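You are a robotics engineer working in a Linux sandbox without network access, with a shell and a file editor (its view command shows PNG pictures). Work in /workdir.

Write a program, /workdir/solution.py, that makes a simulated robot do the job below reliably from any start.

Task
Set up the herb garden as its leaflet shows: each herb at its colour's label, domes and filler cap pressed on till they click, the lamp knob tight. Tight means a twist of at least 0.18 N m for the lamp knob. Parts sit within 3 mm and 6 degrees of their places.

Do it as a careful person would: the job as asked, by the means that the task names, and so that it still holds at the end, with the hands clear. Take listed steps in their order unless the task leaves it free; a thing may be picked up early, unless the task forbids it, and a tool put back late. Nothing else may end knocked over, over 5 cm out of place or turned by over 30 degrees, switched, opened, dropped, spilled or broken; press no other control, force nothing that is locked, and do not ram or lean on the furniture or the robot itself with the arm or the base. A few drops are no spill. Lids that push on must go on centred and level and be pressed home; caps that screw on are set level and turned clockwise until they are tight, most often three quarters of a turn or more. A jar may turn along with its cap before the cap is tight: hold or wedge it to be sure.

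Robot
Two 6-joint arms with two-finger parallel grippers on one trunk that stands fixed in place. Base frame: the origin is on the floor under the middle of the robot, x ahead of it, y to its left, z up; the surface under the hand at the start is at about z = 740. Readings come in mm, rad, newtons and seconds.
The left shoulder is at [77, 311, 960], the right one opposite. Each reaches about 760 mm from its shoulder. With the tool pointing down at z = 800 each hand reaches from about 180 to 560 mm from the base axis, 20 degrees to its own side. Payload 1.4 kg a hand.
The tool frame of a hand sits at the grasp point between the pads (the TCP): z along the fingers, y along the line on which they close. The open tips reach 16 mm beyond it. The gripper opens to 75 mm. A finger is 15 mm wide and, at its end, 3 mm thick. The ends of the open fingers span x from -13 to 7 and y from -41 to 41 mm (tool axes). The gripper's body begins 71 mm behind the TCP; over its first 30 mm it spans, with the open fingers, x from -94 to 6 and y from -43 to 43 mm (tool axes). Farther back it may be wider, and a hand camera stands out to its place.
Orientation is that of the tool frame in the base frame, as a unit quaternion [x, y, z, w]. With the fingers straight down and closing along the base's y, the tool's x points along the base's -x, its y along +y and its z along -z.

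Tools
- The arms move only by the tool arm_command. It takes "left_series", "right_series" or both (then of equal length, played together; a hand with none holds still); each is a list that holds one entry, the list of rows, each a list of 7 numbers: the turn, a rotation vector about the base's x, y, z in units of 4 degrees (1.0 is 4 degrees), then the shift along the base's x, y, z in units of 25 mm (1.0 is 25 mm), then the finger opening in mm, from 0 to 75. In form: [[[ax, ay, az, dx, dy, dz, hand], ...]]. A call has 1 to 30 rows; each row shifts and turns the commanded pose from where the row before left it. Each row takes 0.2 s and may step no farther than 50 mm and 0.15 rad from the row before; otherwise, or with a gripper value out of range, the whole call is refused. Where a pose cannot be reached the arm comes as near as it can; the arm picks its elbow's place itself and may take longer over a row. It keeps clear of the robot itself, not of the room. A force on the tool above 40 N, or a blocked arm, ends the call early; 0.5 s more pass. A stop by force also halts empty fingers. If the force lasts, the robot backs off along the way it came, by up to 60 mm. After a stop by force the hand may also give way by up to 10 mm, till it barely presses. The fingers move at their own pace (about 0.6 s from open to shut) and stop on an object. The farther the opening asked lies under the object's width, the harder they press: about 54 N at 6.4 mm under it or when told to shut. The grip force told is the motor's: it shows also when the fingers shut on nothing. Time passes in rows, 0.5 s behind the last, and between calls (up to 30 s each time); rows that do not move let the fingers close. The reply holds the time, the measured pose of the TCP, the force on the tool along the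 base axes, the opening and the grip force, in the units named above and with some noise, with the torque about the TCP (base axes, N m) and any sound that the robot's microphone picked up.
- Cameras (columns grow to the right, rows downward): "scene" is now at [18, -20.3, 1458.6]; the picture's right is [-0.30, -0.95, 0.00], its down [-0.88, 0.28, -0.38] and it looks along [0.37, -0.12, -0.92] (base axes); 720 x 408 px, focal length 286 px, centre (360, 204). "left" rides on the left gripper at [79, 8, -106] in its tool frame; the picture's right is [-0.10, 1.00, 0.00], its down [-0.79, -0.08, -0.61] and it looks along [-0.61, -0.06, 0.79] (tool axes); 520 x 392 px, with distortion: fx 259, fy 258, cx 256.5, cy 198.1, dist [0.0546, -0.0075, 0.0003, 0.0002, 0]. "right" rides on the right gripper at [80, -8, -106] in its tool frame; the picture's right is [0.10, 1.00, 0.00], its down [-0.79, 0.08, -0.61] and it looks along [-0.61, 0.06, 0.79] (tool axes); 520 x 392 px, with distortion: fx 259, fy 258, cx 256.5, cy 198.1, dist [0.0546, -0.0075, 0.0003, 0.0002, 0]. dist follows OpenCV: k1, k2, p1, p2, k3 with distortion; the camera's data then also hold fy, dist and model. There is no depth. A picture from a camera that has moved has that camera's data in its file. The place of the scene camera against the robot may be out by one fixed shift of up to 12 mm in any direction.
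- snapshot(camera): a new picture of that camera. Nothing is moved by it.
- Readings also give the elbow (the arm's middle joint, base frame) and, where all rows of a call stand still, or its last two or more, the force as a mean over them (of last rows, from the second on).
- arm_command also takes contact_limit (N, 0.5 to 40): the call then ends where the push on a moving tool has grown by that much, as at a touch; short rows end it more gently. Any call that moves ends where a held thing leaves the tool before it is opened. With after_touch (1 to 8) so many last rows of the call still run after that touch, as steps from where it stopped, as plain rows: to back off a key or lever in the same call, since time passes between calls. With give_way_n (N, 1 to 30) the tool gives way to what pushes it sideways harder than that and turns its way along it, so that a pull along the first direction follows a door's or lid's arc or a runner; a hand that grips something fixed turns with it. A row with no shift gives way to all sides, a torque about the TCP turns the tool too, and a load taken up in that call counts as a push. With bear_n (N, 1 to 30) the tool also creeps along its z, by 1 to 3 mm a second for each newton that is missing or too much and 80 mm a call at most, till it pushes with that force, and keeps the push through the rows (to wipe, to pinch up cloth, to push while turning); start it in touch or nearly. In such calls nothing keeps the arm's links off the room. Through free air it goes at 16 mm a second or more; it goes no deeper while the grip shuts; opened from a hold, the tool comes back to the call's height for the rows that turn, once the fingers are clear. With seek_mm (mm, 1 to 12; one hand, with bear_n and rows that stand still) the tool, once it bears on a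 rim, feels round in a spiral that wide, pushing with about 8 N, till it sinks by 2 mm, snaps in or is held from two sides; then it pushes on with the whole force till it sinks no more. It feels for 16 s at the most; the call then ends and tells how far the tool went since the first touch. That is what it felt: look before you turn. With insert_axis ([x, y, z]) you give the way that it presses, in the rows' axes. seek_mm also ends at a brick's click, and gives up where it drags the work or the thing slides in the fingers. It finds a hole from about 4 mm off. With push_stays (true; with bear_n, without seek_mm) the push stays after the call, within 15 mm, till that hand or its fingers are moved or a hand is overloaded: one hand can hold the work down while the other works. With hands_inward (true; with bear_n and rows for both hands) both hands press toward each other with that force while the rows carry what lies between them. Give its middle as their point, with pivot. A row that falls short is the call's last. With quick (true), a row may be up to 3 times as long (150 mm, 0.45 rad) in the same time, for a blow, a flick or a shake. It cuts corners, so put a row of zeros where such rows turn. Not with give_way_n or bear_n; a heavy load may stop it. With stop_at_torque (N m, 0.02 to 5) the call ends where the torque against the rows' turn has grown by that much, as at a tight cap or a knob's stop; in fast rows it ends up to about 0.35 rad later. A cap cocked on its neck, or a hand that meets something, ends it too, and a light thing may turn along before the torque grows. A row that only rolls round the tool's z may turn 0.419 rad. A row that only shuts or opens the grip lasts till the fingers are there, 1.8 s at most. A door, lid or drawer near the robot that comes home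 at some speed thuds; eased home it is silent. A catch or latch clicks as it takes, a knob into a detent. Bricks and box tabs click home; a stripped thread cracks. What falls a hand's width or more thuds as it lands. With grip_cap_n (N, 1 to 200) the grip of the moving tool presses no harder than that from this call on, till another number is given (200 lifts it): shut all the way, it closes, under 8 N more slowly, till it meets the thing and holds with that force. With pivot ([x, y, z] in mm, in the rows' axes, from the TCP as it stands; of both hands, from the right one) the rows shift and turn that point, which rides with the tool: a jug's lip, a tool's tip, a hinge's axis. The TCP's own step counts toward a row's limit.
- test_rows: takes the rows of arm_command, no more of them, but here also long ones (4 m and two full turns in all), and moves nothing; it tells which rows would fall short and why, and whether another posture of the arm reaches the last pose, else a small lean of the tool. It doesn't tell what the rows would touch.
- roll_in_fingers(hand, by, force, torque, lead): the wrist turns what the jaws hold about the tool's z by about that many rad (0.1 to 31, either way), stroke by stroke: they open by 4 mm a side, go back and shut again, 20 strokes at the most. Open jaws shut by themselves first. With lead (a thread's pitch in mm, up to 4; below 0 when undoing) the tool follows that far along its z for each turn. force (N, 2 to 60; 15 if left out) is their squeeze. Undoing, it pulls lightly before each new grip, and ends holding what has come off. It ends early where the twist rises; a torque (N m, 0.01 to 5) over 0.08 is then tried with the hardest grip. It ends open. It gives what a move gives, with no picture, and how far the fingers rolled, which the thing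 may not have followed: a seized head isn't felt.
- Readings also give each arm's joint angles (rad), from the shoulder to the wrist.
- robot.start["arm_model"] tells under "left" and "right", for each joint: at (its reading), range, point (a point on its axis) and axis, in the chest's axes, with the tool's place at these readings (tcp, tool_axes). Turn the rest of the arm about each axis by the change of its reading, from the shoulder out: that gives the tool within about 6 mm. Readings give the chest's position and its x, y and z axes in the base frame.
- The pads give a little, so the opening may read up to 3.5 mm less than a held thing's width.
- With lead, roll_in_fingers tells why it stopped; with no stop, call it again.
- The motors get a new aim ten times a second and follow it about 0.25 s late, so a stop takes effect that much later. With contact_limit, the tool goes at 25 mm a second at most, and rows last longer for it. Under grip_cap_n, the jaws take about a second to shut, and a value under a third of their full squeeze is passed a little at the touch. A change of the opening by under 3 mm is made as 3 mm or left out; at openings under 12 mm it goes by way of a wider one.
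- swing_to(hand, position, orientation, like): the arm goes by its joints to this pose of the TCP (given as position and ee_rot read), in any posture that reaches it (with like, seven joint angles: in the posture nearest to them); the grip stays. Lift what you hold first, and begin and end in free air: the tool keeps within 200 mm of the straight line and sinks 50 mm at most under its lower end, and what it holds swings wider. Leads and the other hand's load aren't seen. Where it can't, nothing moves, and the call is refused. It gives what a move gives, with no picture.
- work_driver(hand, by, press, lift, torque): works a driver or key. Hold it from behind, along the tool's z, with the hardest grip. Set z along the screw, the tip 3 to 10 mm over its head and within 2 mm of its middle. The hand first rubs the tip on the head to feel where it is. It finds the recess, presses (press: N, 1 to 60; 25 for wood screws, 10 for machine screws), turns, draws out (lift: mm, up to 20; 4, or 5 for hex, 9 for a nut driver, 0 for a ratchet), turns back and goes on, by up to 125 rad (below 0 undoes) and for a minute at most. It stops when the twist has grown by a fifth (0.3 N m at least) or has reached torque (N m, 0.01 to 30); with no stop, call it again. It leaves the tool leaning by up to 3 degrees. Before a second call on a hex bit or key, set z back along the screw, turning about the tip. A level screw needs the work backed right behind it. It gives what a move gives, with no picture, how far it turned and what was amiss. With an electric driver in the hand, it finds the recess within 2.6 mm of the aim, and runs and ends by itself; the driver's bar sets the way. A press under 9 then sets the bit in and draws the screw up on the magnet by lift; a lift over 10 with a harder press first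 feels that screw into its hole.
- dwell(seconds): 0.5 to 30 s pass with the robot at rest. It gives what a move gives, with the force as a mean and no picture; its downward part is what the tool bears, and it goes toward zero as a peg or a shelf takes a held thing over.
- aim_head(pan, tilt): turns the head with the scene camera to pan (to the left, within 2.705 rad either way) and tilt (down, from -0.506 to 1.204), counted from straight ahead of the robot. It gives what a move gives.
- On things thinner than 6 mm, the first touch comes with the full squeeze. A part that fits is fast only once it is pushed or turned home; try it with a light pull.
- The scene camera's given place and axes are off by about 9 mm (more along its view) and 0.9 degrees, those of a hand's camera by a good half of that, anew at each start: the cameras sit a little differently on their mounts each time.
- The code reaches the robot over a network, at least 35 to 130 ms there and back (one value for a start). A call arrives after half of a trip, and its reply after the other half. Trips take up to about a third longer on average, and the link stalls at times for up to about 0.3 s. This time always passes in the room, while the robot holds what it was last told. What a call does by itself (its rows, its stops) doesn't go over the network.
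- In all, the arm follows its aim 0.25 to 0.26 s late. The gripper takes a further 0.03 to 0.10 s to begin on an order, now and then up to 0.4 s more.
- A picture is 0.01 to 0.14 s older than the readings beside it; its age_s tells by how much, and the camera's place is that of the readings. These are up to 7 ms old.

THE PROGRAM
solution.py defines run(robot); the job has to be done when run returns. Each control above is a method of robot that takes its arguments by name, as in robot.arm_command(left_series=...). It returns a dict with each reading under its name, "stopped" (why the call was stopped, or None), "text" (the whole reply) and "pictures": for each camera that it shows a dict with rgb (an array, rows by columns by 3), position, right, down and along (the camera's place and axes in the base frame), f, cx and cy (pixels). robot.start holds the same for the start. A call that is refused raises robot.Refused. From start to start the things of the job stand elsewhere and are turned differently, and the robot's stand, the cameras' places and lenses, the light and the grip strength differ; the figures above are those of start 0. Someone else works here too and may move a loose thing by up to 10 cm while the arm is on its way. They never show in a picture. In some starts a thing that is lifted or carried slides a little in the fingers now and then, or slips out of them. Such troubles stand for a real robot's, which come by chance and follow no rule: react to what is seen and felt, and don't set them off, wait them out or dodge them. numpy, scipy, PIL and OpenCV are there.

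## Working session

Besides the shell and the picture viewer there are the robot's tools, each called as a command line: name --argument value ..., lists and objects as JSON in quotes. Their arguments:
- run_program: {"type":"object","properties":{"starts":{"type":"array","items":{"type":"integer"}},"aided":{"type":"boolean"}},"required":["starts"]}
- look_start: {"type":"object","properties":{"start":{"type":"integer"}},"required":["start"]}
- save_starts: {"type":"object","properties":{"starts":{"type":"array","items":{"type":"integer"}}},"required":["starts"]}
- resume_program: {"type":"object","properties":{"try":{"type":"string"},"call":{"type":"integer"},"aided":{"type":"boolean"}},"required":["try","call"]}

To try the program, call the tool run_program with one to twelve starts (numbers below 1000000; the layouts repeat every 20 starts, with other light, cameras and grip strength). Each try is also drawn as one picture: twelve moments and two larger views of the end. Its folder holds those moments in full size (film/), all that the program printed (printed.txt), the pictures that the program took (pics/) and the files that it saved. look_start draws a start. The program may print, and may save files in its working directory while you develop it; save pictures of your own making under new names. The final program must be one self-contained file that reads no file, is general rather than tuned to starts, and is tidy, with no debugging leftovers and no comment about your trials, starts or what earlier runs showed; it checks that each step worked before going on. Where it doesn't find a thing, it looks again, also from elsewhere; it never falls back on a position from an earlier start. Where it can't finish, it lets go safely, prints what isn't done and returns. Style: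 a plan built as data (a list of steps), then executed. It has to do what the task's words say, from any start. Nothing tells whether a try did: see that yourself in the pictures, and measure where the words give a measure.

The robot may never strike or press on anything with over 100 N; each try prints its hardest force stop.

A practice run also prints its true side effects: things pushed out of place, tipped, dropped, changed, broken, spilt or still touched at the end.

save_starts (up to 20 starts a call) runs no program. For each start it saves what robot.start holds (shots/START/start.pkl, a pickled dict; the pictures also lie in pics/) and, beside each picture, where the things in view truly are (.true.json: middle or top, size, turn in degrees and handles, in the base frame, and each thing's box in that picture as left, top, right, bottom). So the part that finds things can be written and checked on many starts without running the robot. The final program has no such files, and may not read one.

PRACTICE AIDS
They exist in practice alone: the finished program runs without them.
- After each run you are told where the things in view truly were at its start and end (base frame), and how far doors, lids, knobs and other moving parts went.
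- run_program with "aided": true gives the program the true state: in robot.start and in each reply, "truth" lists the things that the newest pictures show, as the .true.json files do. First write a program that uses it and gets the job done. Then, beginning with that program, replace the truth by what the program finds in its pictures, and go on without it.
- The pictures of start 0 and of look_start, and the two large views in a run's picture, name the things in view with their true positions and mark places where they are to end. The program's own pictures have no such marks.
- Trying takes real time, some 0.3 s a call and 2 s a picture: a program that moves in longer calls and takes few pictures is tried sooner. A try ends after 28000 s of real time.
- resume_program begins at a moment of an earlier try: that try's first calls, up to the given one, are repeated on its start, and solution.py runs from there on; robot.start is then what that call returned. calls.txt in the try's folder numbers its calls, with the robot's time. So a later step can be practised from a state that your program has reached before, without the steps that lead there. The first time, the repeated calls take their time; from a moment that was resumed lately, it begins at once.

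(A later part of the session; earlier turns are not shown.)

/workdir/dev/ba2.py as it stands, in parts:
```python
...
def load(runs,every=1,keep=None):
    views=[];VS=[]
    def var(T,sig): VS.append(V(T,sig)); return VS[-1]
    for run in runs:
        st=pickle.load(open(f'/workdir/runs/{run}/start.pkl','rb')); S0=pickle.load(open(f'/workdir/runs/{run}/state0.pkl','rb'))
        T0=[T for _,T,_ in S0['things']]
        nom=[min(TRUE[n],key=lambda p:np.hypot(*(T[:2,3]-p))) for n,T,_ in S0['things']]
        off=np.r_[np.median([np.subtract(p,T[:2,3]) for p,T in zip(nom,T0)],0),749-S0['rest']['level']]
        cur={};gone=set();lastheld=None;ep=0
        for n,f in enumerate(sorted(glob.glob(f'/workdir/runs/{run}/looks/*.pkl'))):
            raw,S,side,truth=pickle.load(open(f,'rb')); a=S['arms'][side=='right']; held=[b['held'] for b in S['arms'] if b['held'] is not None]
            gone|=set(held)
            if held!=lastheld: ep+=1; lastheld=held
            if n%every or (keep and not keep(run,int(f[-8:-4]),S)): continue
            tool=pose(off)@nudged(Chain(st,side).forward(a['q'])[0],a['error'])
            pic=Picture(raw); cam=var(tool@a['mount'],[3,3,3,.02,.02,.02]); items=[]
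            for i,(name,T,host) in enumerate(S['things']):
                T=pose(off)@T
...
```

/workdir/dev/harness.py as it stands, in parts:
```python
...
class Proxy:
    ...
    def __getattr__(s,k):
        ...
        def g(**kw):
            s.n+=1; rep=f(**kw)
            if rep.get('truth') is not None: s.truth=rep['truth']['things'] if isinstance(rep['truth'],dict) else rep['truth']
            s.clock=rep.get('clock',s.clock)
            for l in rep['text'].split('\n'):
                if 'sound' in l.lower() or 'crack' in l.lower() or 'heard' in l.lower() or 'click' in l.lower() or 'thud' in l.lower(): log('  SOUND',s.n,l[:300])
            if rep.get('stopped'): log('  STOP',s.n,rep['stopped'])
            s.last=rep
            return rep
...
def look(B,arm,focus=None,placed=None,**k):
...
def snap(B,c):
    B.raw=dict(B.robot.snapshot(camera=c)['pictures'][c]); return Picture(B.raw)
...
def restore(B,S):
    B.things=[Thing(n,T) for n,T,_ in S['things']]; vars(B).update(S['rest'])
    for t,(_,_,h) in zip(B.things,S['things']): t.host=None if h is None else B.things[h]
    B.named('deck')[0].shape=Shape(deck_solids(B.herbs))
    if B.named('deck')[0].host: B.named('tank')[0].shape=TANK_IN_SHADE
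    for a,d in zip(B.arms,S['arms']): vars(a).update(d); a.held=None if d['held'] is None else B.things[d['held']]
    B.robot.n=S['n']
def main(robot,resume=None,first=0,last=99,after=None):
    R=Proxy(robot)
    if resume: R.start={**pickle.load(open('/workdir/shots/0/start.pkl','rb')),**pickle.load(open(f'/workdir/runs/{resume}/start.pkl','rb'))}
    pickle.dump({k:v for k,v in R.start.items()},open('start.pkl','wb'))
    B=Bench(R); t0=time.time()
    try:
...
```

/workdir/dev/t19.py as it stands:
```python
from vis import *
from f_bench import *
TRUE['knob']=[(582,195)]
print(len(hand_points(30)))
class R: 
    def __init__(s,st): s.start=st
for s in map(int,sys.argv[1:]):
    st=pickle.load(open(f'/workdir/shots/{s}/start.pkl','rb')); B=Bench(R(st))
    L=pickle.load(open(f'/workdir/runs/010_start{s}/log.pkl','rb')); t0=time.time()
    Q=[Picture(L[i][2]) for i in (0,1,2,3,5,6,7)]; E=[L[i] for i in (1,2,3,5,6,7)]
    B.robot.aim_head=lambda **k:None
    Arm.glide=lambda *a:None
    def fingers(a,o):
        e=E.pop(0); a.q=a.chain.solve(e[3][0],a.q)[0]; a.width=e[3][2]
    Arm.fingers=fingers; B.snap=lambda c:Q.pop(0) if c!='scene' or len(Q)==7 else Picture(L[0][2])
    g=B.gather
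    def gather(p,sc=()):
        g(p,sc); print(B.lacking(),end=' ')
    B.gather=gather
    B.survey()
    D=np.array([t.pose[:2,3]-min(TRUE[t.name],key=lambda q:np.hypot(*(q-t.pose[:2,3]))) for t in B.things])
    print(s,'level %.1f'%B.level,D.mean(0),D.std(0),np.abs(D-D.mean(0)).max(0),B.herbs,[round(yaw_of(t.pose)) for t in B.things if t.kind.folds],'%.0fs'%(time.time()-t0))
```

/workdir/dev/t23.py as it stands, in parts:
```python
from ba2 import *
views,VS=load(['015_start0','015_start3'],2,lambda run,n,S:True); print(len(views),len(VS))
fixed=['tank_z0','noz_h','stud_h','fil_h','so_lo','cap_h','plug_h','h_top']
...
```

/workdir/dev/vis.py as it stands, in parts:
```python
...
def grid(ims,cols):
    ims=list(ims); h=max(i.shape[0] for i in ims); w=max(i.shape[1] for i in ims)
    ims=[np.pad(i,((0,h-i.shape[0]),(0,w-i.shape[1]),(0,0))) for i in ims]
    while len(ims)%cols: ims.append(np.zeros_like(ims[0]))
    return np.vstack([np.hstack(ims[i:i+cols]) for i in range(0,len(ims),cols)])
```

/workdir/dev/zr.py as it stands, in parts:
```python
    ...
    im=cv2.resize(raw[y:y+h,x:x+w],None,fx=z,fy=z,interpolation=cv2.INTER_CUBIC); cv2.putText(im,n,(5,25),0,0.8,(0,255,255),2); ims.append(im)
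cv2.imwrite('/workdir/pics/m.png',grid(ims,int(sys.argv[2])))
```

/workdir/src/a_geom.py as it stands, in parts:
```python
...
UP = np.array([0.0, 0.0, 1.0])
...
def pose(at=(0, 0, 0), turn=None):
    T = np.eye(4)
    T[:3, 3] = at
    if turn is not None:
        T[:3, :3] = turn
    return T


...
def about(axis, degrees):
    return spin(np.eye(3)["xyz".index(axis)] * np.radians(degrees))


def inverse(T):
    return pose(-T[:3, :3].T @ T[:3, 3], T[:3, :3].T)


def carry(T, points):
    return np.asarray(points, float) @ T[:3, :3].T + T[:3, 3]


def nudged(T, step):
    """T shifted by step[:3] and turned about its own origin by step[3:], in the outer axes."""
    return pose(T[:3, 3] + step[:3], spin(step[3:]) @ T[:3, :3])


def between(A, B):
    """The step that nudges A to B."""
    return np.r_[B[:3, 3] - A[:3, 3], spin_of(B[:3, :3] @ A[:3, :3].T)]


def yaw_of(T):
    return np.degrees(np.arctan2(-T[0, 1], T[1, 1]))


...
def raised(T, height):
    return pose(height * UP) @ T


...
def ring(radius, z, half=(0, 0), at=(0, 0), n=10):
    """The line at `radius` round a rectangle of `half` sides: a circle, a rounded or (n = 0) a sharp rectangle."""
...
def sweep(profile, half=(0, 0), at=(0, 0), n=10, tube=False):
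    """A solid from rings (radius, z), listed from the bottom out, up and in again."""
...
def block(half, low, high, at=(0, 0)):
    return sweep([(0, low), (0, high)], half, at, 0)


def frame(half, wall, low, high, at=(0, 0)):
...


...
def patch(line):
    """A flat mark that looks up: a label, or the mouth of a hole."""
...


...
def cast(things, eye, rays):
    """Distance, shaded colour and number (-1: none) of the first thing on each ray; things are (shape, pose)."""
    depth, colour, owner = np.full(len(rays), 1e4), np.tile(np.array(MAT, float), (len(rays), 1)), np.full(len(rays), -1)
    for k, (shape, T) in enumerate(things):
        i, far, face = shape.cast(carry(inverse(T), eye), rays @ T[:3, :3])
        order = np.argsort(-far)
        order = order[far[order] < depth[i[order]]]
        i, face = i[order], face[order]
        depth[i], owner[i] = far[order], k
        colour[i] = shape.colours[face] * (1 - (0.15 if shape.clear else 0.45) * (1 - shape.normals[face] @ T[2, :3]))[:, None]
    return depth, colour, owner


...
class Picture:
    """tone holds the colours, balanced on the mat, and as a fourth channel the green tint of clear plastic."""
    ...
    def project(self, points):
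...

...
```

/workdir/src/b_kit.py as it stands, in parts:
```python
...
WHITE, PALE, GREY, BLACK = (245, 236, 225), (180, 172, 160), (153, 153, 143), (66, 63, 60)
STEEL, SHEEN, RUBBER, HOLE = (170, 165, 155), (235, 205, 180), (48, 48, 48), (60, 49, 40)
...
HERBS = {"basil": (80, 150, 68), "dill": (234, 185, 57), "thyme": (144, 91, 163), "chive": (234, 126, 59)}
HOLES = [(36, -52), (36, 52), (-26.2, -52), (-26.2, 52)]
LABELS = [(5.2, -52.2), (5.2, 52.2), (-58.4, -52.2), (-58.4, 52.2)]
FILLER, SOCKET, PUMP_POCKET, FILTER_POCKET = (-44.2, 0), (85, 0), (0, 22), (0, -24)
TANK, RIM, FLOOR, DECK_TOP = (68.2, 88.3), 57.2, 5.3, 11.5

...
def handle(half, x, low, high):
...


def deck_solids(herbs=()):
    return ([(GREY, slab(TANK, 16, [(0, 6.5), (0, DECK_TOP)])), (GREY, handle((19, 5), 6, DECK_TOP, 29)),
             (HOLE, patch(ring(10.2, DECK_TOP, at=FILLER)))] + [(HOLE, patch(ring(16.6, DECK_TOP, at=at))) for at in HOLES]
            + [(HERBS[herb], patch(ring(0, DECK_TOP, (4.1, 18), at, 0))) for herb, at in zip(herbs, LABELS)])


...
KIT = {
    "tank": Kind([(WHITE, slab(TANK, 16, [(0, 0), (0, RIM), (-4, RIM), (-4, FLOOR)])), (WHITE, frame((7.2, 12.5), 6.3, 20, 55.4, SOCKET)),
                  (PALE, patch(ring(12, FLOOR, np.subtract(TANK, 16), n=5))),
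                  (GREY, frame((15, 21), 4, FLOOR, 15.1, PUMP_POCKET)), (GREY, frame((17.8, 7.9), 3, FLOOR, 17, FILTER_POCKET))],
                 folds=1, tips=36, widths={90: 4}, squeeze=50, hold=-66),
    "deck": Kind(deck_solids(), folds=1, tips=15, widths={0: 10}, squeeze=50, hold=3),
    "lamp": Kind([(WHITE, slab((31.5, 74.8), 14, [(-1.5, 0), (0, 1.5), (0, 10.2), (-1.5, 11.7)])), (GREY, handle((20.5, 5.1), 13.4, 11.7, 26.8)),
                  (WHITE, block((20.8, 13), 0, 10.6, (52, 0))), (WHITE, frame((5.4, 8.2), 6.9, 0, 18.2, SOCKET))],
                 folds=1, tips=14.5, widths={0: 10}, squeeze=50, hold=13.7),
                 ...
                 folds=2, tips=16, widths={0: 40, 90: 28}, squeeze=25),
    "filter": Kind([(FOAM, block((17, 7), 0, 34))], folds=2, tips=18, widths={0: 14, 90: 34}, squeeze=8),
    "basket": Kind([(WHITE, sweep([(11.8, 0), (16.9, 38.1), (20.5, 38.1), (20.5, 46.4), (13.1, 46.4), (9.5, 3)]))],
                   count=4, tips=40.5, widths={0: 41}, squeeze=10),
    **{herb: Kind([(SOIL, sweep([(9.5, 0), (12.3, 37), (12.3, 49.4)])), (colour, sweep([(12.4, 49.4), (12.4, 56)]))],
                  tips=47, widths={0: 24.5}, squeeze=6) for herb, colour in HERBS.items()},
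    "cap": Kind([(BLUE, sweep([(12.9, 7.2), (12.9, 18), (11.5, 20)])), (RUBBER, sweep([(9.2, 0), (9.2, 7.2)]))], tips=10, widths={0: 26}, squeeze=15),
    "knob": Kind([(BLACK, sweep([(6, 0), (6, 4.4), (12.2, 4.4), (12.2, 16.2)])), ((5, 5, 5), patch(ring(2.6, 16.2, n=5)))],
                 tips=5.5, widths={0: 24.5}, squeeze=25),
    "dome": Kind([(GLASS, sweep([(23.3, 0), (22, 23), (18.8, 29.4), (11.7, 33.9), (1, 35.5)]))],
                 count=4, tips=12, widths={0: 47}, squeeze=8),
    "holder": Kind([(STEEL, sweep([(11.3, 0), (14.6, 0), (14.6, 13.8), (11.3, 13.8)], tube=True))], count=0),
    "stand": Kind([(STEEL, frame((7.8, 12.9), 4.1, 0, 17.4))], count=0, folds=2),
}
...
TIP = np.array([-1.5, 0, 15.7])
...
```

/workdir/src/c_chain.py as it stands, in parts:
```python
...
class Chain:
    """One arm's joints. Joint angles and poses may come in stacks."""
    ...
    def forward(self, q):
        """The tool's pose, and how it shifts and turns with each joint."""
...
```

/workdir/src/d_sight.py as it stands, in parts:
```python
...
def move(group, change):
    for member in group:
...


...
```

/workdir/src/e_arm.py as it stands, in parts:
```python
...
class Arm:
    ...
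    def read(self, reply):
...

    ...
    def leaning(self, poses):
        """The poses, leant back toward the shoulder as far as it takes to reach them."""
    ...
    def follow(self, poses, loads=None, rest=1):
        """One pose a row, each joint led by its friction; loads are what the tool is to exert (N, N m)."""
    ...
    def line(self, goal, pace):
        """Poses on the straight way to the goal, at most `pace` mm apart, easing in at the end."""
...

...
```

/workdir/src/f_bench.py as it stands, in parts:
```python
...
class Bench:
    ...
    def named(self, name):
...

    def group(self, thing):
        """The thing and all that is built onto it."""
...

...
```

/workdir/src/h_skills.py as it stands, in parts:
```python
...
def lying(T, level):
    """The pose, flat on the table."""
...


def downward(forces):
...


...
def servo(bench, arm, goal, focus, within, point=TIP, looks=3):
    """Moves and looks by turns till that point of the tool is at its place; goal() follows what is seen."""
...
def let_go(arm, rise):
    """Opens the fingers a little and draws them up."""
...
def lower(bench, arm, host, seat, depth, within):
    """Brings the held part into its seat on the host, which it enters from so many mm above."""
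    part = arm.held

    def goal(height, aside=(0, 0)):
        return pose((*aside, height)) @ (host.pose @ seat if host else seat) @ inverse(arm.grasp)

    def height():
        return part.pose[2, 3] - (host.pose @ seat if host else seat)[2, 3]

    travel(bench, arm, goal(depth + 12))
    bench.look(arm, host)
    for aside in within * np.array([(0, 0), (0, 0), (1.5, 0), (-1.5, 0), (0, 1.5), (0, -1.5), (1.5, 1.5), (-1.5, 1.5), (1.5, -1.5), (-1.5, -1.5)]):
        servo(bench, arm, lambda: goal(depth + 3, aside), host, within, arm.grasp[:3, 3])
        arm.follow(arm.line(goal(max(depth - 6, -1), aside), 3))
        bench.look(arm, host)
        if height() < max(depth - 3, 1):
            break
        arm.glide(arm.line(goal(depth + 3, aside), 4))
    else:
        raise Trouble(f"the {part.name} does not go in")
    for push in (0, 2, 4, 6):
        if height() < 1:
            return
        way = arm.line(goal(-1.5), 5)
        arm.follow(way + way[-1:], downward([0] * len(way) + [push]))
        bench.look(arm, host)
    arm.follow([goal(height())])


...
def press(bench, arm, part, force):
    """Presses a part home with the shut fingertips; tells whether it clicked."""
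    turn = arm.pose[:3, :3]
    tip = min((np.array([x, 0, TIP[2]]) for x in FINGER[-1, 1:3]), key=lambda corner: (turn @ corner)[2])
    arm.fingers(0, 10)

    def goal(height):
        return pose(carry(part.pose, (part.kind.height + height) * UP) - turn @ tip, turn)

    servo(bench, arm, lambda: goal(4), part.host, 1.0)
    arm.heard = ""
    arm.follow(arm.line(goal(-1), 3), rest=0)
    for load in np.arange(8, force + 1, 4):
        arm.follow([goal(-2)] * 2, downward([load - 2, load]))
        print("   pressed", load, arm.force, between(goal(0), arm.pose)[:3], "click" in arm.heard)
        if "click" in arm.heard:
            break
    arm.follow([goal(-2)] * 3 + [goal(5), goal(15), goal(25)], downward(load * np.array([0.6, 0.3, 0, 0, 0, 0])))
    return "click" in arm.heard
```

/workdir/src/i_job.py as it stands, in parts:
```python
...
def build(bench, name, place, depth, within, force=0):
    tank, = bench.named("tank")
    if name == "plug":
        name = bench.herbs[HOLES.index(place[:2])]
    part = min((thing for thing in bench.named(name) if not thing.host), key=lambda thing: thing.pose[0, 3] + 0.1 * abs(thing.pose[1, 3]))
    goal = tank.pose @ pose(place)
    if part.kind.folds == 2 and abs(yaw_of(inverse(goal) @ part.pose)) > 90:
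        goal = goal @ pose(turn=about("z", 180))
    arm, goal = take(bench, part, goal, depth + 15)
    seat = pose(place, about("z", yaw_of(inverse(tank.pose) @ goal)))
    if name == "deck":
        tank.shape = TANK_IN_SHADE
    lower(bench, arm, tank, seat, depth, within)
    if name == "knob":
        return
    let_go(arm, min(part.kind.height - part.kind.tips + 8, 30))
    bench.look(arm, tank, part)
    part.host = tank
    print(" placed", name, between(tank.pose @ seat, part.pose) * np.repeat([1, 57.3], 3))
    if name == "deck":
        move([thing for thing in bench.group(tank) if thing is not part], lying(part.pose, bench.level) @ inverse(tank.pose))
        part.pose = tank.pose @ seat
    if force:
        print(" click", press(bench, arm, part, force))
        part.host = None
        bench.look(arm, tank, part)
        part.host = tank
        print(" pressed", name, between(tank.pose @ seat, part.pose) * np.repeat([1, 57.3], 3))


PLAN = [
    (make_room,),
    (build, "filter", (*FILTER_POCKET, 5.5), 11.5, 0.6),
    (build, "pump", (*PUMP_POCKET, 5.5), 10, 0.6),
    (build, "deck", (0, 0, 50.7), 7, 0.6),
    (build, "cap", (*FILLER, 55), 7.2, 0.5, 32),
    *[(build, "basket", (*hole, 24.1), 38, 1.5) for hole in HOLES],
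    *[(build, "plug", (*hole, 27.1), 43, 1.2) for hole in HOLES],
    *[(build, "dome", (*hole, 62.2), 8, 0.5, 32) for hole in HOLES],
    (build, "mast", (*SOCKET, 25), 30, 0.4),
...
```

```bash
cd /workdir; python - <<'E'
def edit(path,*pairs):
    s=open(path).read()
    for a,b in zip(pairs[::2],pairs[1::2]):
        assert a in s,(path,a)
        s=s.replace(a,b)
    open(path,'w').write(s)
edit('src/a_geom.py','else 0.45)','else 0.38)')
edit('src/b_kit.py',
'(-26.2, -52), (-26.2, 52)','(-26, -52), (-26, 52)',
'(-44.2, 0), (85, 0)','(-44, 0), (85, 0)',
'(68.2, 88.3), 57.2, 5.3, 11.5','(68.1, 88.2), 58, 6, 12',
'[(0, 6.5), (0, DECK_TOP)])), (GREY, handle((19, 5), 6,','[(0, 7), (0, DECK_TOP)])), (GREY, handle((18.4, 5), 7,',
'6.3, 20, 55.4','6.3, 20, 56','FLOOR, 15.1','FLOOR, 16','FLOOR, 17,','FLOOR, 17.7,',
'(0, 10.2), (-1.5, 11.7)])), (GREY, handle((20.5, 5.1), 13.4, 11.7, 26.8))','(0, 10.6), (-1.5, 12.1)])), (GREY, handle((21, 5), 13.2, 12.1, 27))',
'block((20.8, 13), 0, 10.6, (52, 0))), (WHITE, frame((5.4, 8.2), 6.9, 0, 18.2','block((20.8, 13), 0, 11, (52, 0))), (WHITE, frame((5.4, 8.2), 7, 0, 18.5',
'[(11.8, 0), (16.9, 38.1), (20.5, 38.1), (20.5, 46.4), (13.1, 46.4), (9.5, 3)]','[(12.1, 0), (16.7, 38), (20.6, 38), (20.6, 45.8), (19.6, 47.6), (14.4, 47.6), (13.2, 46), (9.5, 4)]',
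'tips=40.5','tips=41',
'[(9.5, 0), (12.3, 37), (12.3, 49.4)])), (colour, sweep([(12.4, 49.4), (12.4, 56)]','[(9.2, 0), (12.3, 36), (12.4, 50.2)])), (colour, sweep([(12.5, 50.2), (12.5, 56)]',
'tips=47, widths={0: 24.5}','tips=47, widths={0: 25}',
'[(12.9, 7.2), (12.9, 18), (11.5, 20)])), (RUBBER, sweep([(9.2, 0), (9.2, 7.2)]))], tips=10','[(13, 8), (13, 18.8), (11.5, 20.5)])), (RUBBER, sweep([(9, 0), (9, 8)]))], tips=11',
'[(6, 0), (6, 4.4), (12.2, 4.4), (12.2, 16.2)])), ((5, 5, 5), patch(ring(2.6, 16.2, n=5)))','[(7, 0), (7, 5.5), (12.3, 5.5), (12.3, 16)])), ((5, 5, 5), patch(ring(3, 16, n=5)))',
'[(23.3, 0), (22, 23), (18.8, 29.4), (11.7, 33.9), (1, 35.5)]','[(22.9, 0), (22.2, 23), (20.4, 28), (13.3, 33.8), (1, 35.8)]',
'(11.3, 0), (14.6, 0), (14.6, 13.8), (11.3, 13.8)','(11.2, 0), (14.6, 0), (14.6, 14), (11.2, 14)','4.1, 0, 17.4','4, 0, 17.8')
edit('src/h_skills.py','"click" in arm.heard','"snap" in arm.heard',
'''    arm.follow([goal(-2)] * 3 + [goal(5), goal(15), goal(25)], downward(load * np.array([0.6, 0.3, 0, 0, 0, 0])))''',
'''    arm.follow([goal(-2)] * 3 + arm.leaning([goal(5), goal(15), goal(25)]), downward(load * np.array([0.6, 0.3, 0, 0, 0, 0])))''')
s=open('src/i_job.py').read()
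s=s[:s.index('    let_go(arm, min(')]+'''    let_go(arm, min(part.kind.height - part.kind.tips + 8, 30))
    bench.look(arm, tank, part)
    print(" placed", name, between(tank.pose @ seat, part.pose) * np.repeat([1, 57.3], 3))
    if name == "deck":
        move(bench.group(tank), lying(part.pose, bench.level) @ inverse(tank.pose))
    part.host, part.pose = tank, tank.pose @ seat
    if force:
        print(" click", press(bench, arm, part, force))


PLAN = [
    (make_room,),
    (build, "filter", (*FILTER_POCKET, FLOOR), 11.7, 0.6),
    (build, "pump", (*PUMP_POCKET, FLOOR), 10, 0.6),
    (build, "deck", (0, 0, 51), 7, 0.6),
    (build, "cap", (*FILLER, 55), 8, 0.5, 32),
    *[(build, "basket", (*hole, 25), 38, 1.5) for hole in HOLES],
    *[(build, "plug", (*hole, 28.7), 44, 1.2) for hole in HOLES],
    *[(build, "dome", (*hole, 65.8), 7, 0.6, 32) for hole in HOLES],
    (build, "mast", (*SOCKET, 25), 31, 0.4),
    (build, "lamp", (0, 0, 160.4), 18, 0.4),
    (build, "knob", (*SOCKET, 178.6), 14, 0.4),
]
'''
open('src/i_job.py','w').write(s)
edit('dev/harness.py',"    B.robot.n=S['n']\n","""    B.robot.n=S['n']
    for t in B.things:
        if t.host:
            rel=inverse(t.host.pose)@t.pose; c=[p[2] for p in J.PLAN if len(p)>2 and p[1] in (t.name,'plug'*(t.name in HERBS))]
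            t.pose=t.host.pose@pose(min(c,key=lambda p:np.linalg.norm(rel[:3,3]-p)),about('z',yaw_of(rel) if t.kind.folds==0 else 180*round(yaw_of(rel)/180)))
""","if 'sound' in l.lower() or","if 'heard' in l.lower() or")
open('dev/ed.py','w').write('''def edit(path,*pairs):
    path='/workdir/'+path; s=open(path).read()
    for a,b in zip(pairs[::2],pairs[1::2]):
        assert a in s,(path,a)
        s=s.replace(a,b)
    open(path,'w').write(s)
''')
E
cat > solution.py <<'E'
import sys; sys.path[:0]=['/workdir/src','/workdir/dev']
import harness
from harness import *
def after(B):
    arm=B.arms[0]; f,=B.named('filter'); f.pose=raised(f.pose,4); R=B.robot
    turn=arm.pose[:3,:3]; arm.fingers(0,10)
    goal=lambda h: pose(carry(f.pose,(34+h)*UP)-turn@TIP,turn)
    servo(B,arm,lambda:goal(4),f.host,1.0)
    arm.follow(arm.line(goal(-1),3),rest=0)
    for load in (2,4,6,8,11,14,18):
        arm.follow([goal(-2)]*2,downward([load-1,load])); B.snap('left')
        print(load,arm.force,between(goal(0),arm.pose)[:3],[(t['foot_top_z'],t['tilt']) for t in R.truth if 'filter' in t['name']])
    arm.follow([goal(-2)]*3+[goal(5),goal(15)],downward([10,5,0,0,0])); B.look(arm,f.host,f)
    print([(t['foot_top_z'],t['tilt']) for t in R.truth if 'filter' in t['name']])
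def run(robot):
    harness.main(robot,resume='015_start0',first=2,last=1,after=after)
E
cd dev; OMP_NUM_THREADS=1 python t19.py 11 12 3; sed -n 117,121p ../runs/015_start0/calls.txt
```

```text
1889
[] [] [] [] [] [] [] 11 level 746.6 [ 2.37 -4.43] [0.87 0.51] [2.64 1.13] ('dill', 'basil', 'chive', 'thyme') [0, 0, 0, -7, -2, -180, -1] 12s
[] [] [] [] [] [] [] 12 level 747.4 [2.7  0.85] [1.14 0.92] [2.72 2.19] ('dill', 'basil', 'chive', 'thyme') [0, 0, 0, 174, 180, -179, 180] 12s
[] [] [] [] [] [] [] 3 level 747.3 [ 3.18 -1.81] [1.58 0.85] [3.85 1.74] ('dill', 'basil', 'chive', 'thyme') [0, 0, 0, 172, 179, 0, 179] 12s
117 171.4 s arm_command
118 173.2 s arm_command
119 173.3 s snapshot
120 178.3 s arm_command
121 178.4 s snapshot
```

resume_program --try "015_start0" --call 119 --aided true

```text
start 0: the program ran to its end; ended at 189 s after 20 calls; force stops 0; side effects: none; picture: runs/016_start0/film.png
truly, at the start (base frame, mm): water pump middle [510.0, 265.0, 771.0], turned -90.0 degrees; pump filter middle [510.0, 191.0, 766.0], turned -90.0 degrees; grow deck middle [393.0, -40.0, 763.0], turned -90.0 degrees; grow basket middle [434.0, 265.0, 773.0], turned -90.0 degrees; basil plug middle [357.0, 118.0, 777.0], turned -90.0 degrees; grow basket middle [434.0, 191.0, 773.0], turned -90.0 degrees; dill plug middle [417.0, 118.0, 777.0], turned -90.0 degrees; grow basket middle [362.0, 265.0, 773.0], turned -90.0 degrees; thyme plug middle [477.0, 118.0, 777.0], turned -90.0 degrees; grow basket middle [362.0, 191.0, 773.0], turned -90.0 degrees; chive plug middle [537.0, 118.0, 777.0], turned -90.0 degrees; lamp mast middle [617.0, 125.0, 833.0], turned -90.0 degrees; grow lamp middle [570.0, -280.0, 762.0], turned -90.0 degrees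; filler cap middle [582.0, 265.0, 759.0], turned -90.0 degrees; grow dome middle [360.0, -215.0, 767.0], turned -90.0 degrees; grow dome middle [360.0, -297.0, 767.0], turned -90.0 degrees
truly, at the end (base frame, mm): pump filter middle [395.0, -62.0, 774.0], turned -90.0 degrees; grow deck middle [579.0, -41.0, 763.0], turned -90.0 degrees; basil plug middle [357.0, 118.0, 777.0], turned -90.0 degrees; dill plug middle [417.0, 118.0, 777.0], turned -90.0 degrees; thyme plug middle [477.0, 118.0, 777.0], turned -90.0 degrees; chive plug middle [537.0, 118.0, 777.0], turned -90.0 degrees; lamp mast middle [617.0, 125.0, 833.0], turned -90.0 degrees; grow lamp middle [570.0, -280.0, 762.0], turned -90.0 degrees; grow dome middle [360.0, -215.0, 767.0], turned -90.0 degrees; grow dome middle [360.0, -297.0, 767.0], turned -90.0 degrees; grow dome middle [440.0, -215.0, 767.0], turned -90.0 degrees; grow dome middle [440.0, -297.0, 767.0], turned -90.0 degrees; lamp knob middle [582.0, 195.0, 757.0], turned -90.0 degrees; garden tank middle [411.0, -38.0, 778.0], turned -90.0 degrees; brown board middle [492.0, -40.0, 753.0], turned -90.0 degrees; wooden tray middle [590.0, -480.0, 756.0], turned -90.0 degrees
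2 [-2.7  2.3  3. ] [-0.8 -0.8  1. ] [([759.0, 793.0], 0)]
4 [ 0.4 -1.1  5.8] [-2.6  0.3 -1.2] [([757.0, 793.0], 3)]
6 [-3.4  2.4  5.7] [-2.2  1.3 -2. ] [([756.0, 793.0], 4)]
8 [-3.   2.9  6.2] [-4.2  0.6 -2.5] [([755.0, 793.0], 6)]
11 [-3.1  2.6 11.6] [-3.5  2.1 -3.7] [([755.0, 793.0], 6)]
14 [ 0.3 -0.9 10.2] [-3.2  1.9 -3.5] [([755.0, 792.0], 6)]
18 [-2.1  0.6 15. ] [-3.7  1.4 -3.9] [([755.0, 792.0], 6)]
[([755.0, 792.0], 6)]
calls 139 clock 189 real 43
```

```bash
cd /workdir/dev; grep -n "lower" ../runs/015_start3/log.txt | awk -F: '$1>14 && $1<32' | cut -c1-200; ls ../runs/015_start3/looks | head -40 | grep pkl | tr '\n' ' '; python - <<'E'
from ba2 import *
import glob
ims=[]
for run,ns in (('015_start0',(49,51,53,55,95,121+8)),('015_start3',(49,51,53,55,90,125))):
  fs=sorted(glob.glob(f'/workdir/runs/{run}/looks/*.pkl')); st=pickle.load(open(f'/workdir/runs/{run}/start.pkl','rb'))
  for n in ns[1:]:
    f=min(fs,key=lambda f:abs(int(f[-8:-4])-n)); raw,S,side,_=pickle.load(open(f,'rb')); a=S['arms'][side=='right']
    p=Picture(raw); p.pose=nudged(Chain(st,side).forward(a['q'])[0],a['error'])@a['mount']; T=[T for n_,T,_ in S['things'] if n_=='tank'][0]
    x,y=np.mgrid[40:-40:-0.2,20:-55:-0.2]; px=p.project(carry(T,np.c_[x.ravel(),y.ravel(),np.full(x.size,10)])).reshape(x.shape+(2,)).astype(np.float32)
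    im=cv2.remap(p.rgb[...,::-1].copy(),px[...,0],px[...,1],cv2.INTER_CUBIC); cv2.putText(im,f[-8:-4],(5,25),0,0.8,(0,255,255),2); ims.append(im)
cv2.imwrite('/workdir/pics/m.png',grid(ims,5))
E
```

```text
17:69 104s lower<make_room r tcp[577 -52 838] fix[1.2 -8.6 0.2 -0.5 0.9 -2] w9.6 | deck 0.78/996 rel[178.7 -9.9 59.7][-0.5 1.5 -2] E:dec[-2.4 -9.1 4.4]
18:72 107s lower r tcp[575 -40 779] fix[0.5 4.7 -1.9 0.4 -0.9 2.3] w9.6 | deck 0.94/660 rel[178 3.3 1][0.3 -0.8 2.2] E:dec[-0.6 -3.1 3.8]
19:74 109s lower r tcp[575 -41 781] fix[-0.5 2.2 1 0.2 0 0.2] w9.6 | deck 0.93/719 rel[177.5 2.2 3.4][0 -0.1 0.2] E:dec[-0.9 -3.1 3.1]
20:76 110s lower<make_room r tcp[576 -40 778] fix[-0.4 0.6 0.1 -0.1 -0.1 0] w9.6 | deck 0.95/658 rel[178.4 2.6 0.4][0.2 -0.3 0.2] E:dec[-1.1 -3.7 3.2]
26:90 138s lower l tcp[401 -60 812] fix[1 4.5 -2.6 1.5 -0.9 0.2] w13.8 | tank 0.79/1234 d[0.3 1.5 -0.1] | filter 0.76/67 rel[2.8 -21.7 33.8][1.7 1.9 -179.7] E:fil[-1.1 -1.4 -1.2]
27:94 142s lower l tcp[396 -62 798] fix[-0.3 -0.6 0.5 -0.1 0 -0.3] w13.8 | tank 0.83/1219 d[0.3 0.4 -0] | filter 0.72/67 rel[-2.5 -24.3 18.9][0.3 -0.1 179.8] E:fil[-1.7 -1.2 -1.1]
28:98 145s lower l tcp[398 -61 799] fix[-0.6 -0.5 0.2 0 0 -0.1] w13.8 | tank 0.83/1231 d[0.1 0.2 -0] | filter 0.63/67 rel[-1.2 -24.2 20.2][-0.4 0.2 -179.9] E:fil[-1.4 -0.9 -0.8]
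29:100 146s lower l tcp[398 -61 799] fix[-0.4 0.2 -1 -0.1 0.1 0.1] w13.8 | tank 0.83/1237 d[0 0.4 -0] | filter 0.66/67 rel[-0.5 -24.3 20][0.2 -0.1 180] E:fil[-1.6 -0.7 -1]
30:102 148s lower l tcp[399 -60 791] fix[0.5 -0.2 1.4 -0.1 -0.1 0] w13.8 | tank 0.83/1242 d[0 -0.1 0] | filter 0.86/55 rel[0.5 -23.7 12.7][0.3 -0.2 -180] E:fil[-0.7 -0.1 -0.3]
31:104 150s lower l tcp[400 -60 789] fix[-0.1 0.6 -0.3 0.2 0 -0.1] w13.8 | tank 0.82/1185 d[0.2 0.2 -0] | filter 0.79/53 rel[0.5 -23.9 9.8][0.1 -0.6 -180] E:fil[-0.6 -0.1 -1.2]
0026.pkl 0029.pkl 0031.pkl 0036.pkl 0042.pkl 0046.pkl 0048.pkl 0050.pkl 0053.pkl 0055.pkl 0057.pkl 0059.pkl 0061.pkl 0065.pkl 0069.pkl 0072.pkl 0074.pkl 0076.pkl 0079.pkl 0082.pkl 
```

View /workdir/pics/m.png

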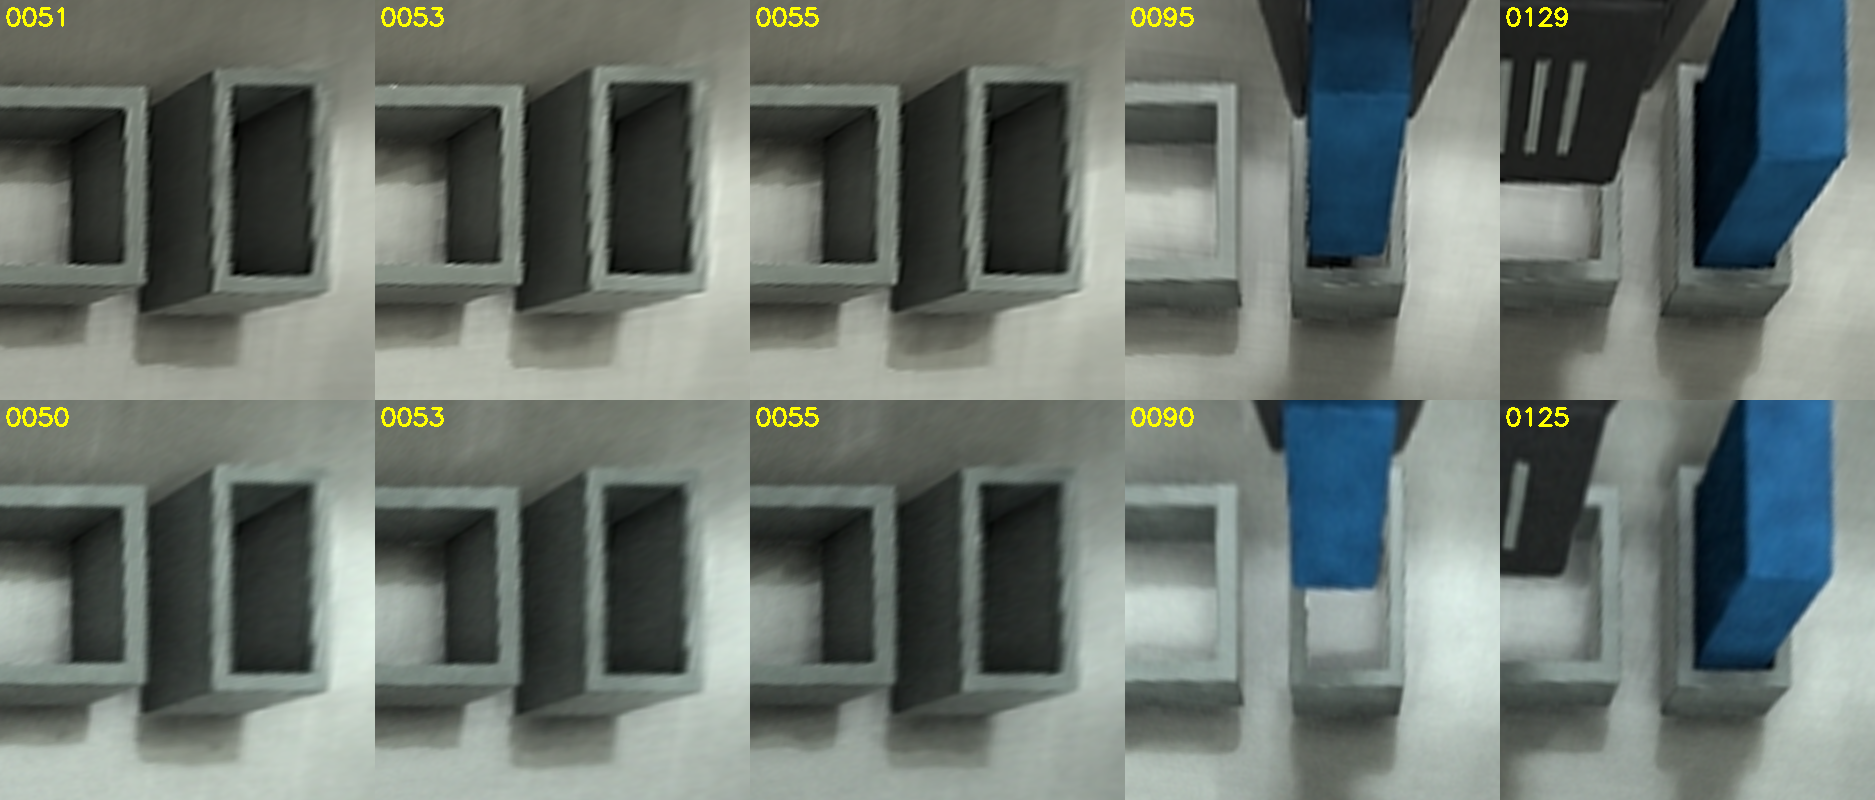

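```bash
cd /workdir/dev; python - <<'E'
from ed import edit
edit('src/b_kit.py','widths={0: 14, 90: 34}, squeeze=8','widths={0: 14, 90: 34}, squeeze=25')
edit('src/h_skills.py','for push in (0, 2, 4, 6):\n        if height() < 1:','for push in (0, 3, 6, 9):\n        if height() < 1.2:')
edit('src/i_job.py','(*SOCKET, 25), 31','(*SOCKET, 6), 50')
E
cd ..; cat > solution.py <<'E'
import sys; sys.path[:0]=['/workdir/src','/workdir/dev']
import harness
def run(robot):
    harness.main(robot,resume='015_start0',first=14,last=17)
E
```

```text
(no output)
```

resume_program --try "015_start0" --call 474 --aided true

```text
start 0: the program ran to its end; ended at 961 s after 270 calls; force stops 0; side effects: none; picture: runs/017_start0/film.png
truly, at the start (base frame, mm): water pump middle [510.0, 265.0, 771.0], turned -90.0 degrees; pump filter middle [510.0, 191.0, 766.0], turned -90.0 degrees; grow deck middle [393.0, -40.0, 763.0], turned -90.0 degrees; grow basket middle [434.0, 265.0, 773.0], turned -90.0 degrees; basil plug middle [357.0, 118.0, 777.0], turned -90.0 degrees; grow basket middle [434.0, 191.0, 773.0], turned -90.0 degrees; dill plug middle [417.0, 118.0, 777.0], turned -90.0 degrees; grow basket middle [362.0, 265.0, 773.0], turned -90.0 degrees; thyme plug middle [477.0, 118.0, 777.0], turned -90.0 degrees; grow basket middle [362.0, 191.0, 773.0], turned -90.0 degrees; chive plug middle [537.0, 118.0, 777.0], turned -90.0 degrees; lamp mast middle [617.0, 125.0, 833.0], turned -90.0 degrees; grow lamp middle [570.0, -280.0, 762.0], turned -90.0 degrees; filler cap middle [582.0, 265.0, 759.0], turned -90.0 degrees; grow dome middle [360.0, -215.0, 767.0], turned -90.0 degrees; grow dome middle [360.0, -297.0, 767.0], turned -90.0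 degrees
truly, at the end (base frame, mm): grow deck middle [396.0, -37.0, 814.0], turned -90.0 degrees; grow basket middle [370.0, 15.0, 798.0], turned -91.0 degrees; basil plug middle [432.0, 15.0, 806.0], turned -93.0 degrees; grow basket middle [370.0, -90.0, 798.0], turned -104.0 degrees; dill plug middle [432.0, -89.0, 806.0], turned -105.0 degrees; grow basket middle [432.0, 14.0, 798.0], turned -105.0 degrees; thyme plug middle [370.0, 15.0, 806.0], turned -109.0 degrees; grow basket middle [432.0, -89.0, 798.0], turned -109.0 degrees; chive plug middle [370.0, -90.0, 806.0], turned -45.0 degrees; lamp mast middle [480.0, -37.0, 845.0], turned -90.0 degrees; grow lamp middle [570.0, -280.0, 762.0], turned -90.0 degrees; filler cap middle [352.0, -37.0, 814.0], turned -106.0 degrees; grow dome middle [432.0, -89.0, 833.0], turned -90.0 degrees; grow dome middle [432.0, 14.0, 833.0], turned -76.0 degrees; grow dome middle [370.0, -90.0, 833.0], turned -74.0 degrees; grow dome middle [370.0, 15.0, 833.0], turned -60.0 degrees
 placed dome [-0.4 -1.3  1.5 -0.9  0.3 -0.3]
   pressed 8 [-3.4 -2.6  7.5] [-0.8 -1.6 -1.8] False
   pressed 12 [-2.3 -1.5  9.1] [ 0.2 -0.8 -0. ] False
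   pressed 16 [-3.3 -2.8 15.7] [-0.6 -1.2 -1. ] False
   pressed 20 [-2.7 -3.1 19.4] [-0.2 -1.4 -1.1] False
   pressed 24 [-1.5 -2.2 25.5] [-0.8 -1.9 -2.8] False
   pressed 28 [-1.7 -1.5 26.9] [-1.6 -3.2 -4.5] False
   pressed 32 [-2.9 -2.2 27.6] [-1.9 -3.4 -7.1] False
 click False
 placed dome [-0.1 -0.2  1.1 -0.2  0.1 -0. ]
   pressed 8 [-1.  -0.4 11.9] [ 0.2 -1.2  1. ] False
   pressed 12 [-1.3 -1.7 14.3] [ 1.  -2.  -0.1] True
 click True
 placed dome [-0.3 -0.3  1.7  0.4 -0.2 -0.1]
   pressed 8 [-1.6 -1.1 10. ] [-1.1 -0.5  0.8] False
   pressed 12 [-1.6  0.3 15.6] [-1.  -0.4  0.5] False
   pressed 16 [-0.2  0.  18.5] [-1.4 -0.4 -1.2] True
 click True
 placed mast [-4.3  0.4  6.   0.1  2.5 -0.6]
calls 744 clock 961 real 733
```

```bash
cd /workdir; ls runs | tail -3; cat solution.py; awk '/== STEP 14 /,/== STEP 15 /' runs/017_start0/log.txt | cut -c1-215; awk '/== STEP 17 /,0' runs/017_start0/log.txt | cut -c1-215; grep -n "SOUND\|STOP\|STEP" runs/017_start0/log.txt | cut -c1-80
```

```text
015_start3
016_start0
017_start0
import sys; sys.path[:0]=['/workdir/src','/workdir/dev']
import harness
def run(robot):
    harness.main(robot,resume='015_start0',first=14,last=17)
== STEP 14 call 474 ['dome', (36, 52, 65.8)]
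476 658s take r tcp[362 -308 816] fix[2.4 -6.1 3 -0.7 0.1 0.5] w63.2 | dome 0.77/65 d[-0.3 -0.6 0] E:dom[0.5 -3 -0.1]
479 661s take r tcp[357 -303 775] fix[-1.4 -2.7 1.2 -0.4 -0.2 -0.5] w63.2 | dome 0.63/74 d[-0.4 0.2 0] E:dom[0.1 -2.8 -0.1]
481 662s take r tcp[360 -301 772] fix[1.1 0.3 -2.1 0.4 -0.1 0.3] w63.2 | dome 0.73/78 d[-1.3 -0.5 0] E:dom[-1.3 -3.3 -0.1]
485 665s take r tcp[357 -299 773] fix[-0.4 -0.4 -0.3 0.3 0 -0.1] w63.2 | dome 0.68/75 d[-0.9 -0.3 0] E:dom[-2.2 -3.6 -0.1]
487 667s take r tcp[359 -299 773] fix[-0.3 -0.1 0.2 0.1 0.1 0.2] w46.0 | dome 0.67/57 d[-0.1 0.1 0] E:dom[-2.3 -4.5 -0.1]
490 676s lower r tcp[433 21 878] fix[-2.2 7.8 -3 0.7 0.3 -0.8] w46.0 | tank 0.64/687 d[-0.9 0.1 -0.2] | dome 0.57/28 rel[36.8 59.8 104.8][0.9 -0.1 0] E:dom[-1.5 0.3 -0.3]
494 680s lower r tcp[430 15 848] fix[-0.4 1.6 -1.1 -0.2 -0.1 -0] w47.6 | tank 0.63/677 d[-0.5 0.3 -0.2] | dome 0.35/20 rel[34.7 53.3 74.1][-0.2 0.1 0] E:dom[-1.9 0.4 -1]
498 684s lower r tcp[431 15 849] fix[-0.5 0.9 0.3 0 -0.1 0.1] w47.3 | tank 0.62/672 d[-0.2 0.1 -0.1] | dome 0.40/20 rel[35.7 53 76][0 -0.1 -0] E:dom[-2.1 1.1 -1.1]
502 687s lower r tcp[431 14 850] fix[0 0 1 0 -0.1 -0] w47.3 | tank 0.63/662 d[0 0.1 -0] | dome 0.40/20 rel[36 51.7 76.1][0 -0.1 -0] E:dom[-1.8 0.9 -1]
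504 689s lower r tcp[431 14 839] fix[0.1 0 -0.4 -0.1 0.1 0] w47.3 | tank 0.59/691 d[0 -0.1 0.1] | dome 0.35/20 rel[35.8 51.5 66][-0.3 0.3 -0] E:dom[-1.9 0.7 -1.1]
507 693s build r tcp[430 13 863] fix[-0.4 0.9 -0.2 -0.2 0.2 0.3] w58.5 | tank 0.68/636 d[0.9 0.4 0.2] | dome 1.00/23 rel[35.6 50.7 67.3][-0.9 0.3 0] E:dom[-1.4 0.6 0.2]
512 701s press r tcp[437 15 871] fix[0.2 -2.2 0.1 0.4 -0.3 -0.3] w0.0 | tank 0.70/562 d[-0.6 -0.3 -0.1]
516 704s press r tcp[435 14 867] fix[-1 -0.7 -1.2 -0.2 0.1 -0.1] w0.0 | tank 0.68/610 d[-0.1 0 -0]
  SOUND 519 heard: snap
520 707s press r tcp[437 15 865] fix[2.4 0.6 1 0 -0.2 -0.1] w0.0 | tank 0.69/595 d[-0.1 0 0]
== STEP 15 call 529 ['dome', (-26, -52, 65.8)]
== STEP 17 call 709 ['mast', (85, 0, 6)]
712 922s take l tcp[567 125 874] fix[-0.9 0.7 2.6 -0.3 0.5 -0.3] w40.3 | mast 0.77/180 d[1.4 0.3 -0.2] E:mas[2.3 0.1 -0]
715 926s take l tcp[614 123 863] fix[-0.3 -2.6 0 -0.2 0 -0.8] w40.3 | mast 0.70/211 d[0.6 0 0.1] E:mas[3 0.1 -0]
717 927s take l tcp[616 125 862] fix[0.2 0.2 -0.7 -0.1 0.1 0.1] w40.3 | mast 0.71/216 d[0.5 0.1 0.1] E:mas[3.5 0.3 -0]
719 929s take l tcp[616 125 862] fix[0.6 -0.2 0.8 0 0.2 0.1] w23.7 | mast 0.72/171 d[-0.6 -0.4 0.1] E:mas[2.9 0.6 -0]
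722 935s lower l tcp[474 -37 940] fix[-1 -0.1 -1.3 0.2 -0.5 0.6] w23.4 | tank 0.92/90 d[0.4 -1.8 1.2] | mast 0.59/206 SLID[0.5 -0.2 -1.4 0.3 -2.2 -0] rel[81.2 1.6 79][0.1 -2.2 -0.8] E:mas[-3.7 -0.1 1.9]
726 939s lower l tcp[480 -39 919] fix[-1 -1.5 -0.9 0.1 0.1 -0.2] w23.4 | tank 0.62/121 d[0.3 -0.2 -0.1] | mast 0.67/223 rel[82.2 0.2 58.2][0.3 0.3 -0] E:mas[-3.7 -0.2 2.2]
730 942s lower l tcp[482 -39 919] fix[-0.8 -0.5 0.4 0 0 0] w23.4 | tank 0.72/130 d[-0.3 -0.3 0.2] | mast 0.72/225 rel[85 -0.1 57.8][-0.1 0.1 -0.2] E:mas[-3.5 -0.8 1.8]
732 944s lower l tcp[483 -39 912] fix[1.5 1.5 -0.2 0.1 -0.1 0.2] w23.4 | tank 0.58/143 d[0.1 0 -0.1] | mast 0.77/208 rel[85.1 0.2 51.3][0 0.1 0.2] E:mas[-3.3 -0.8 1.3]
734 948s lower l tcp[480 -39 888] fix[-0.5 -0.2 1.5 -0.1 -0.1 -0.1] w23.4 | tank 0.56/147 d[0 -0.2 0.1] | mast 0.77/182 rel[85.2 -0.5 27.6][-0.1 -1.2 -0.7] E:mas[-3.2 -0.3 1.6]
736 950s lower l tcp[480 -39 885] fix[-0.1 0 -0.3 0 0 -0] w23.4 | tank 0.59/143 d[0.1 0.1 -0.1] | mast 0.76/180 rel[84.9 -0.4 24.3][-0.1 -1.2 -0.6] E:mas[-3.4 -0.3 1.3]
738 953s lower l tcp[480 -39 885] fix[0.5 0.3 0.5 0 -0.2 0] w23.4 | tank 0.62/138 d[0.1 0.1 -0] | mast 0.78/180 rel[84.3 -0.3 24.2][0.1 -1 -0.7] E:mas[-3.5 -0.4 1.1]
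740 956s lower l tcp[479 -39 873] fix[0.2 0 1 -0.2 -0.2 0] w23.4 | tank 0.76/172 d[0.2 1 -0.8] | mast 0.62/169 rel[81.9 0.4 12.7][0.2 -0.3 -0] E:mas[-3.6 0.1 0.7]
744 961s build l tcp[482 -41 909] fix[-0.5 -1.1 -2.2 0.1 0.5 0] w34.6 | tank 0.64/132 d[0.7 -0.5 0.4] | mast 0.68/202 rel[80.7 0.4 12][0.1 2.5 -0.6] E:mas[0.9 -0.8 -0.1]
== STEP 18 call 744 ['lamp', (0, 0, 160.4)]
1:== STEP 14 call 474 ['dome', (36, 52, 65.8)]
15:  SOUND 519 heard: snap
17:== STEP 15 call 529 ['dome', (-26, -52, 65.8)]
28:  SOUND 561 heard: snap
29:== STEP 16 call 562 ['dome', (-26, 52, 65.8)]
74:  SOUND 708 heard: snap
75:== STEP 17 call 709 ['mast', (85, 0, 6)]
89:== STEP 18 call 744 ['lamp', (0, 0, 160.4)]
```

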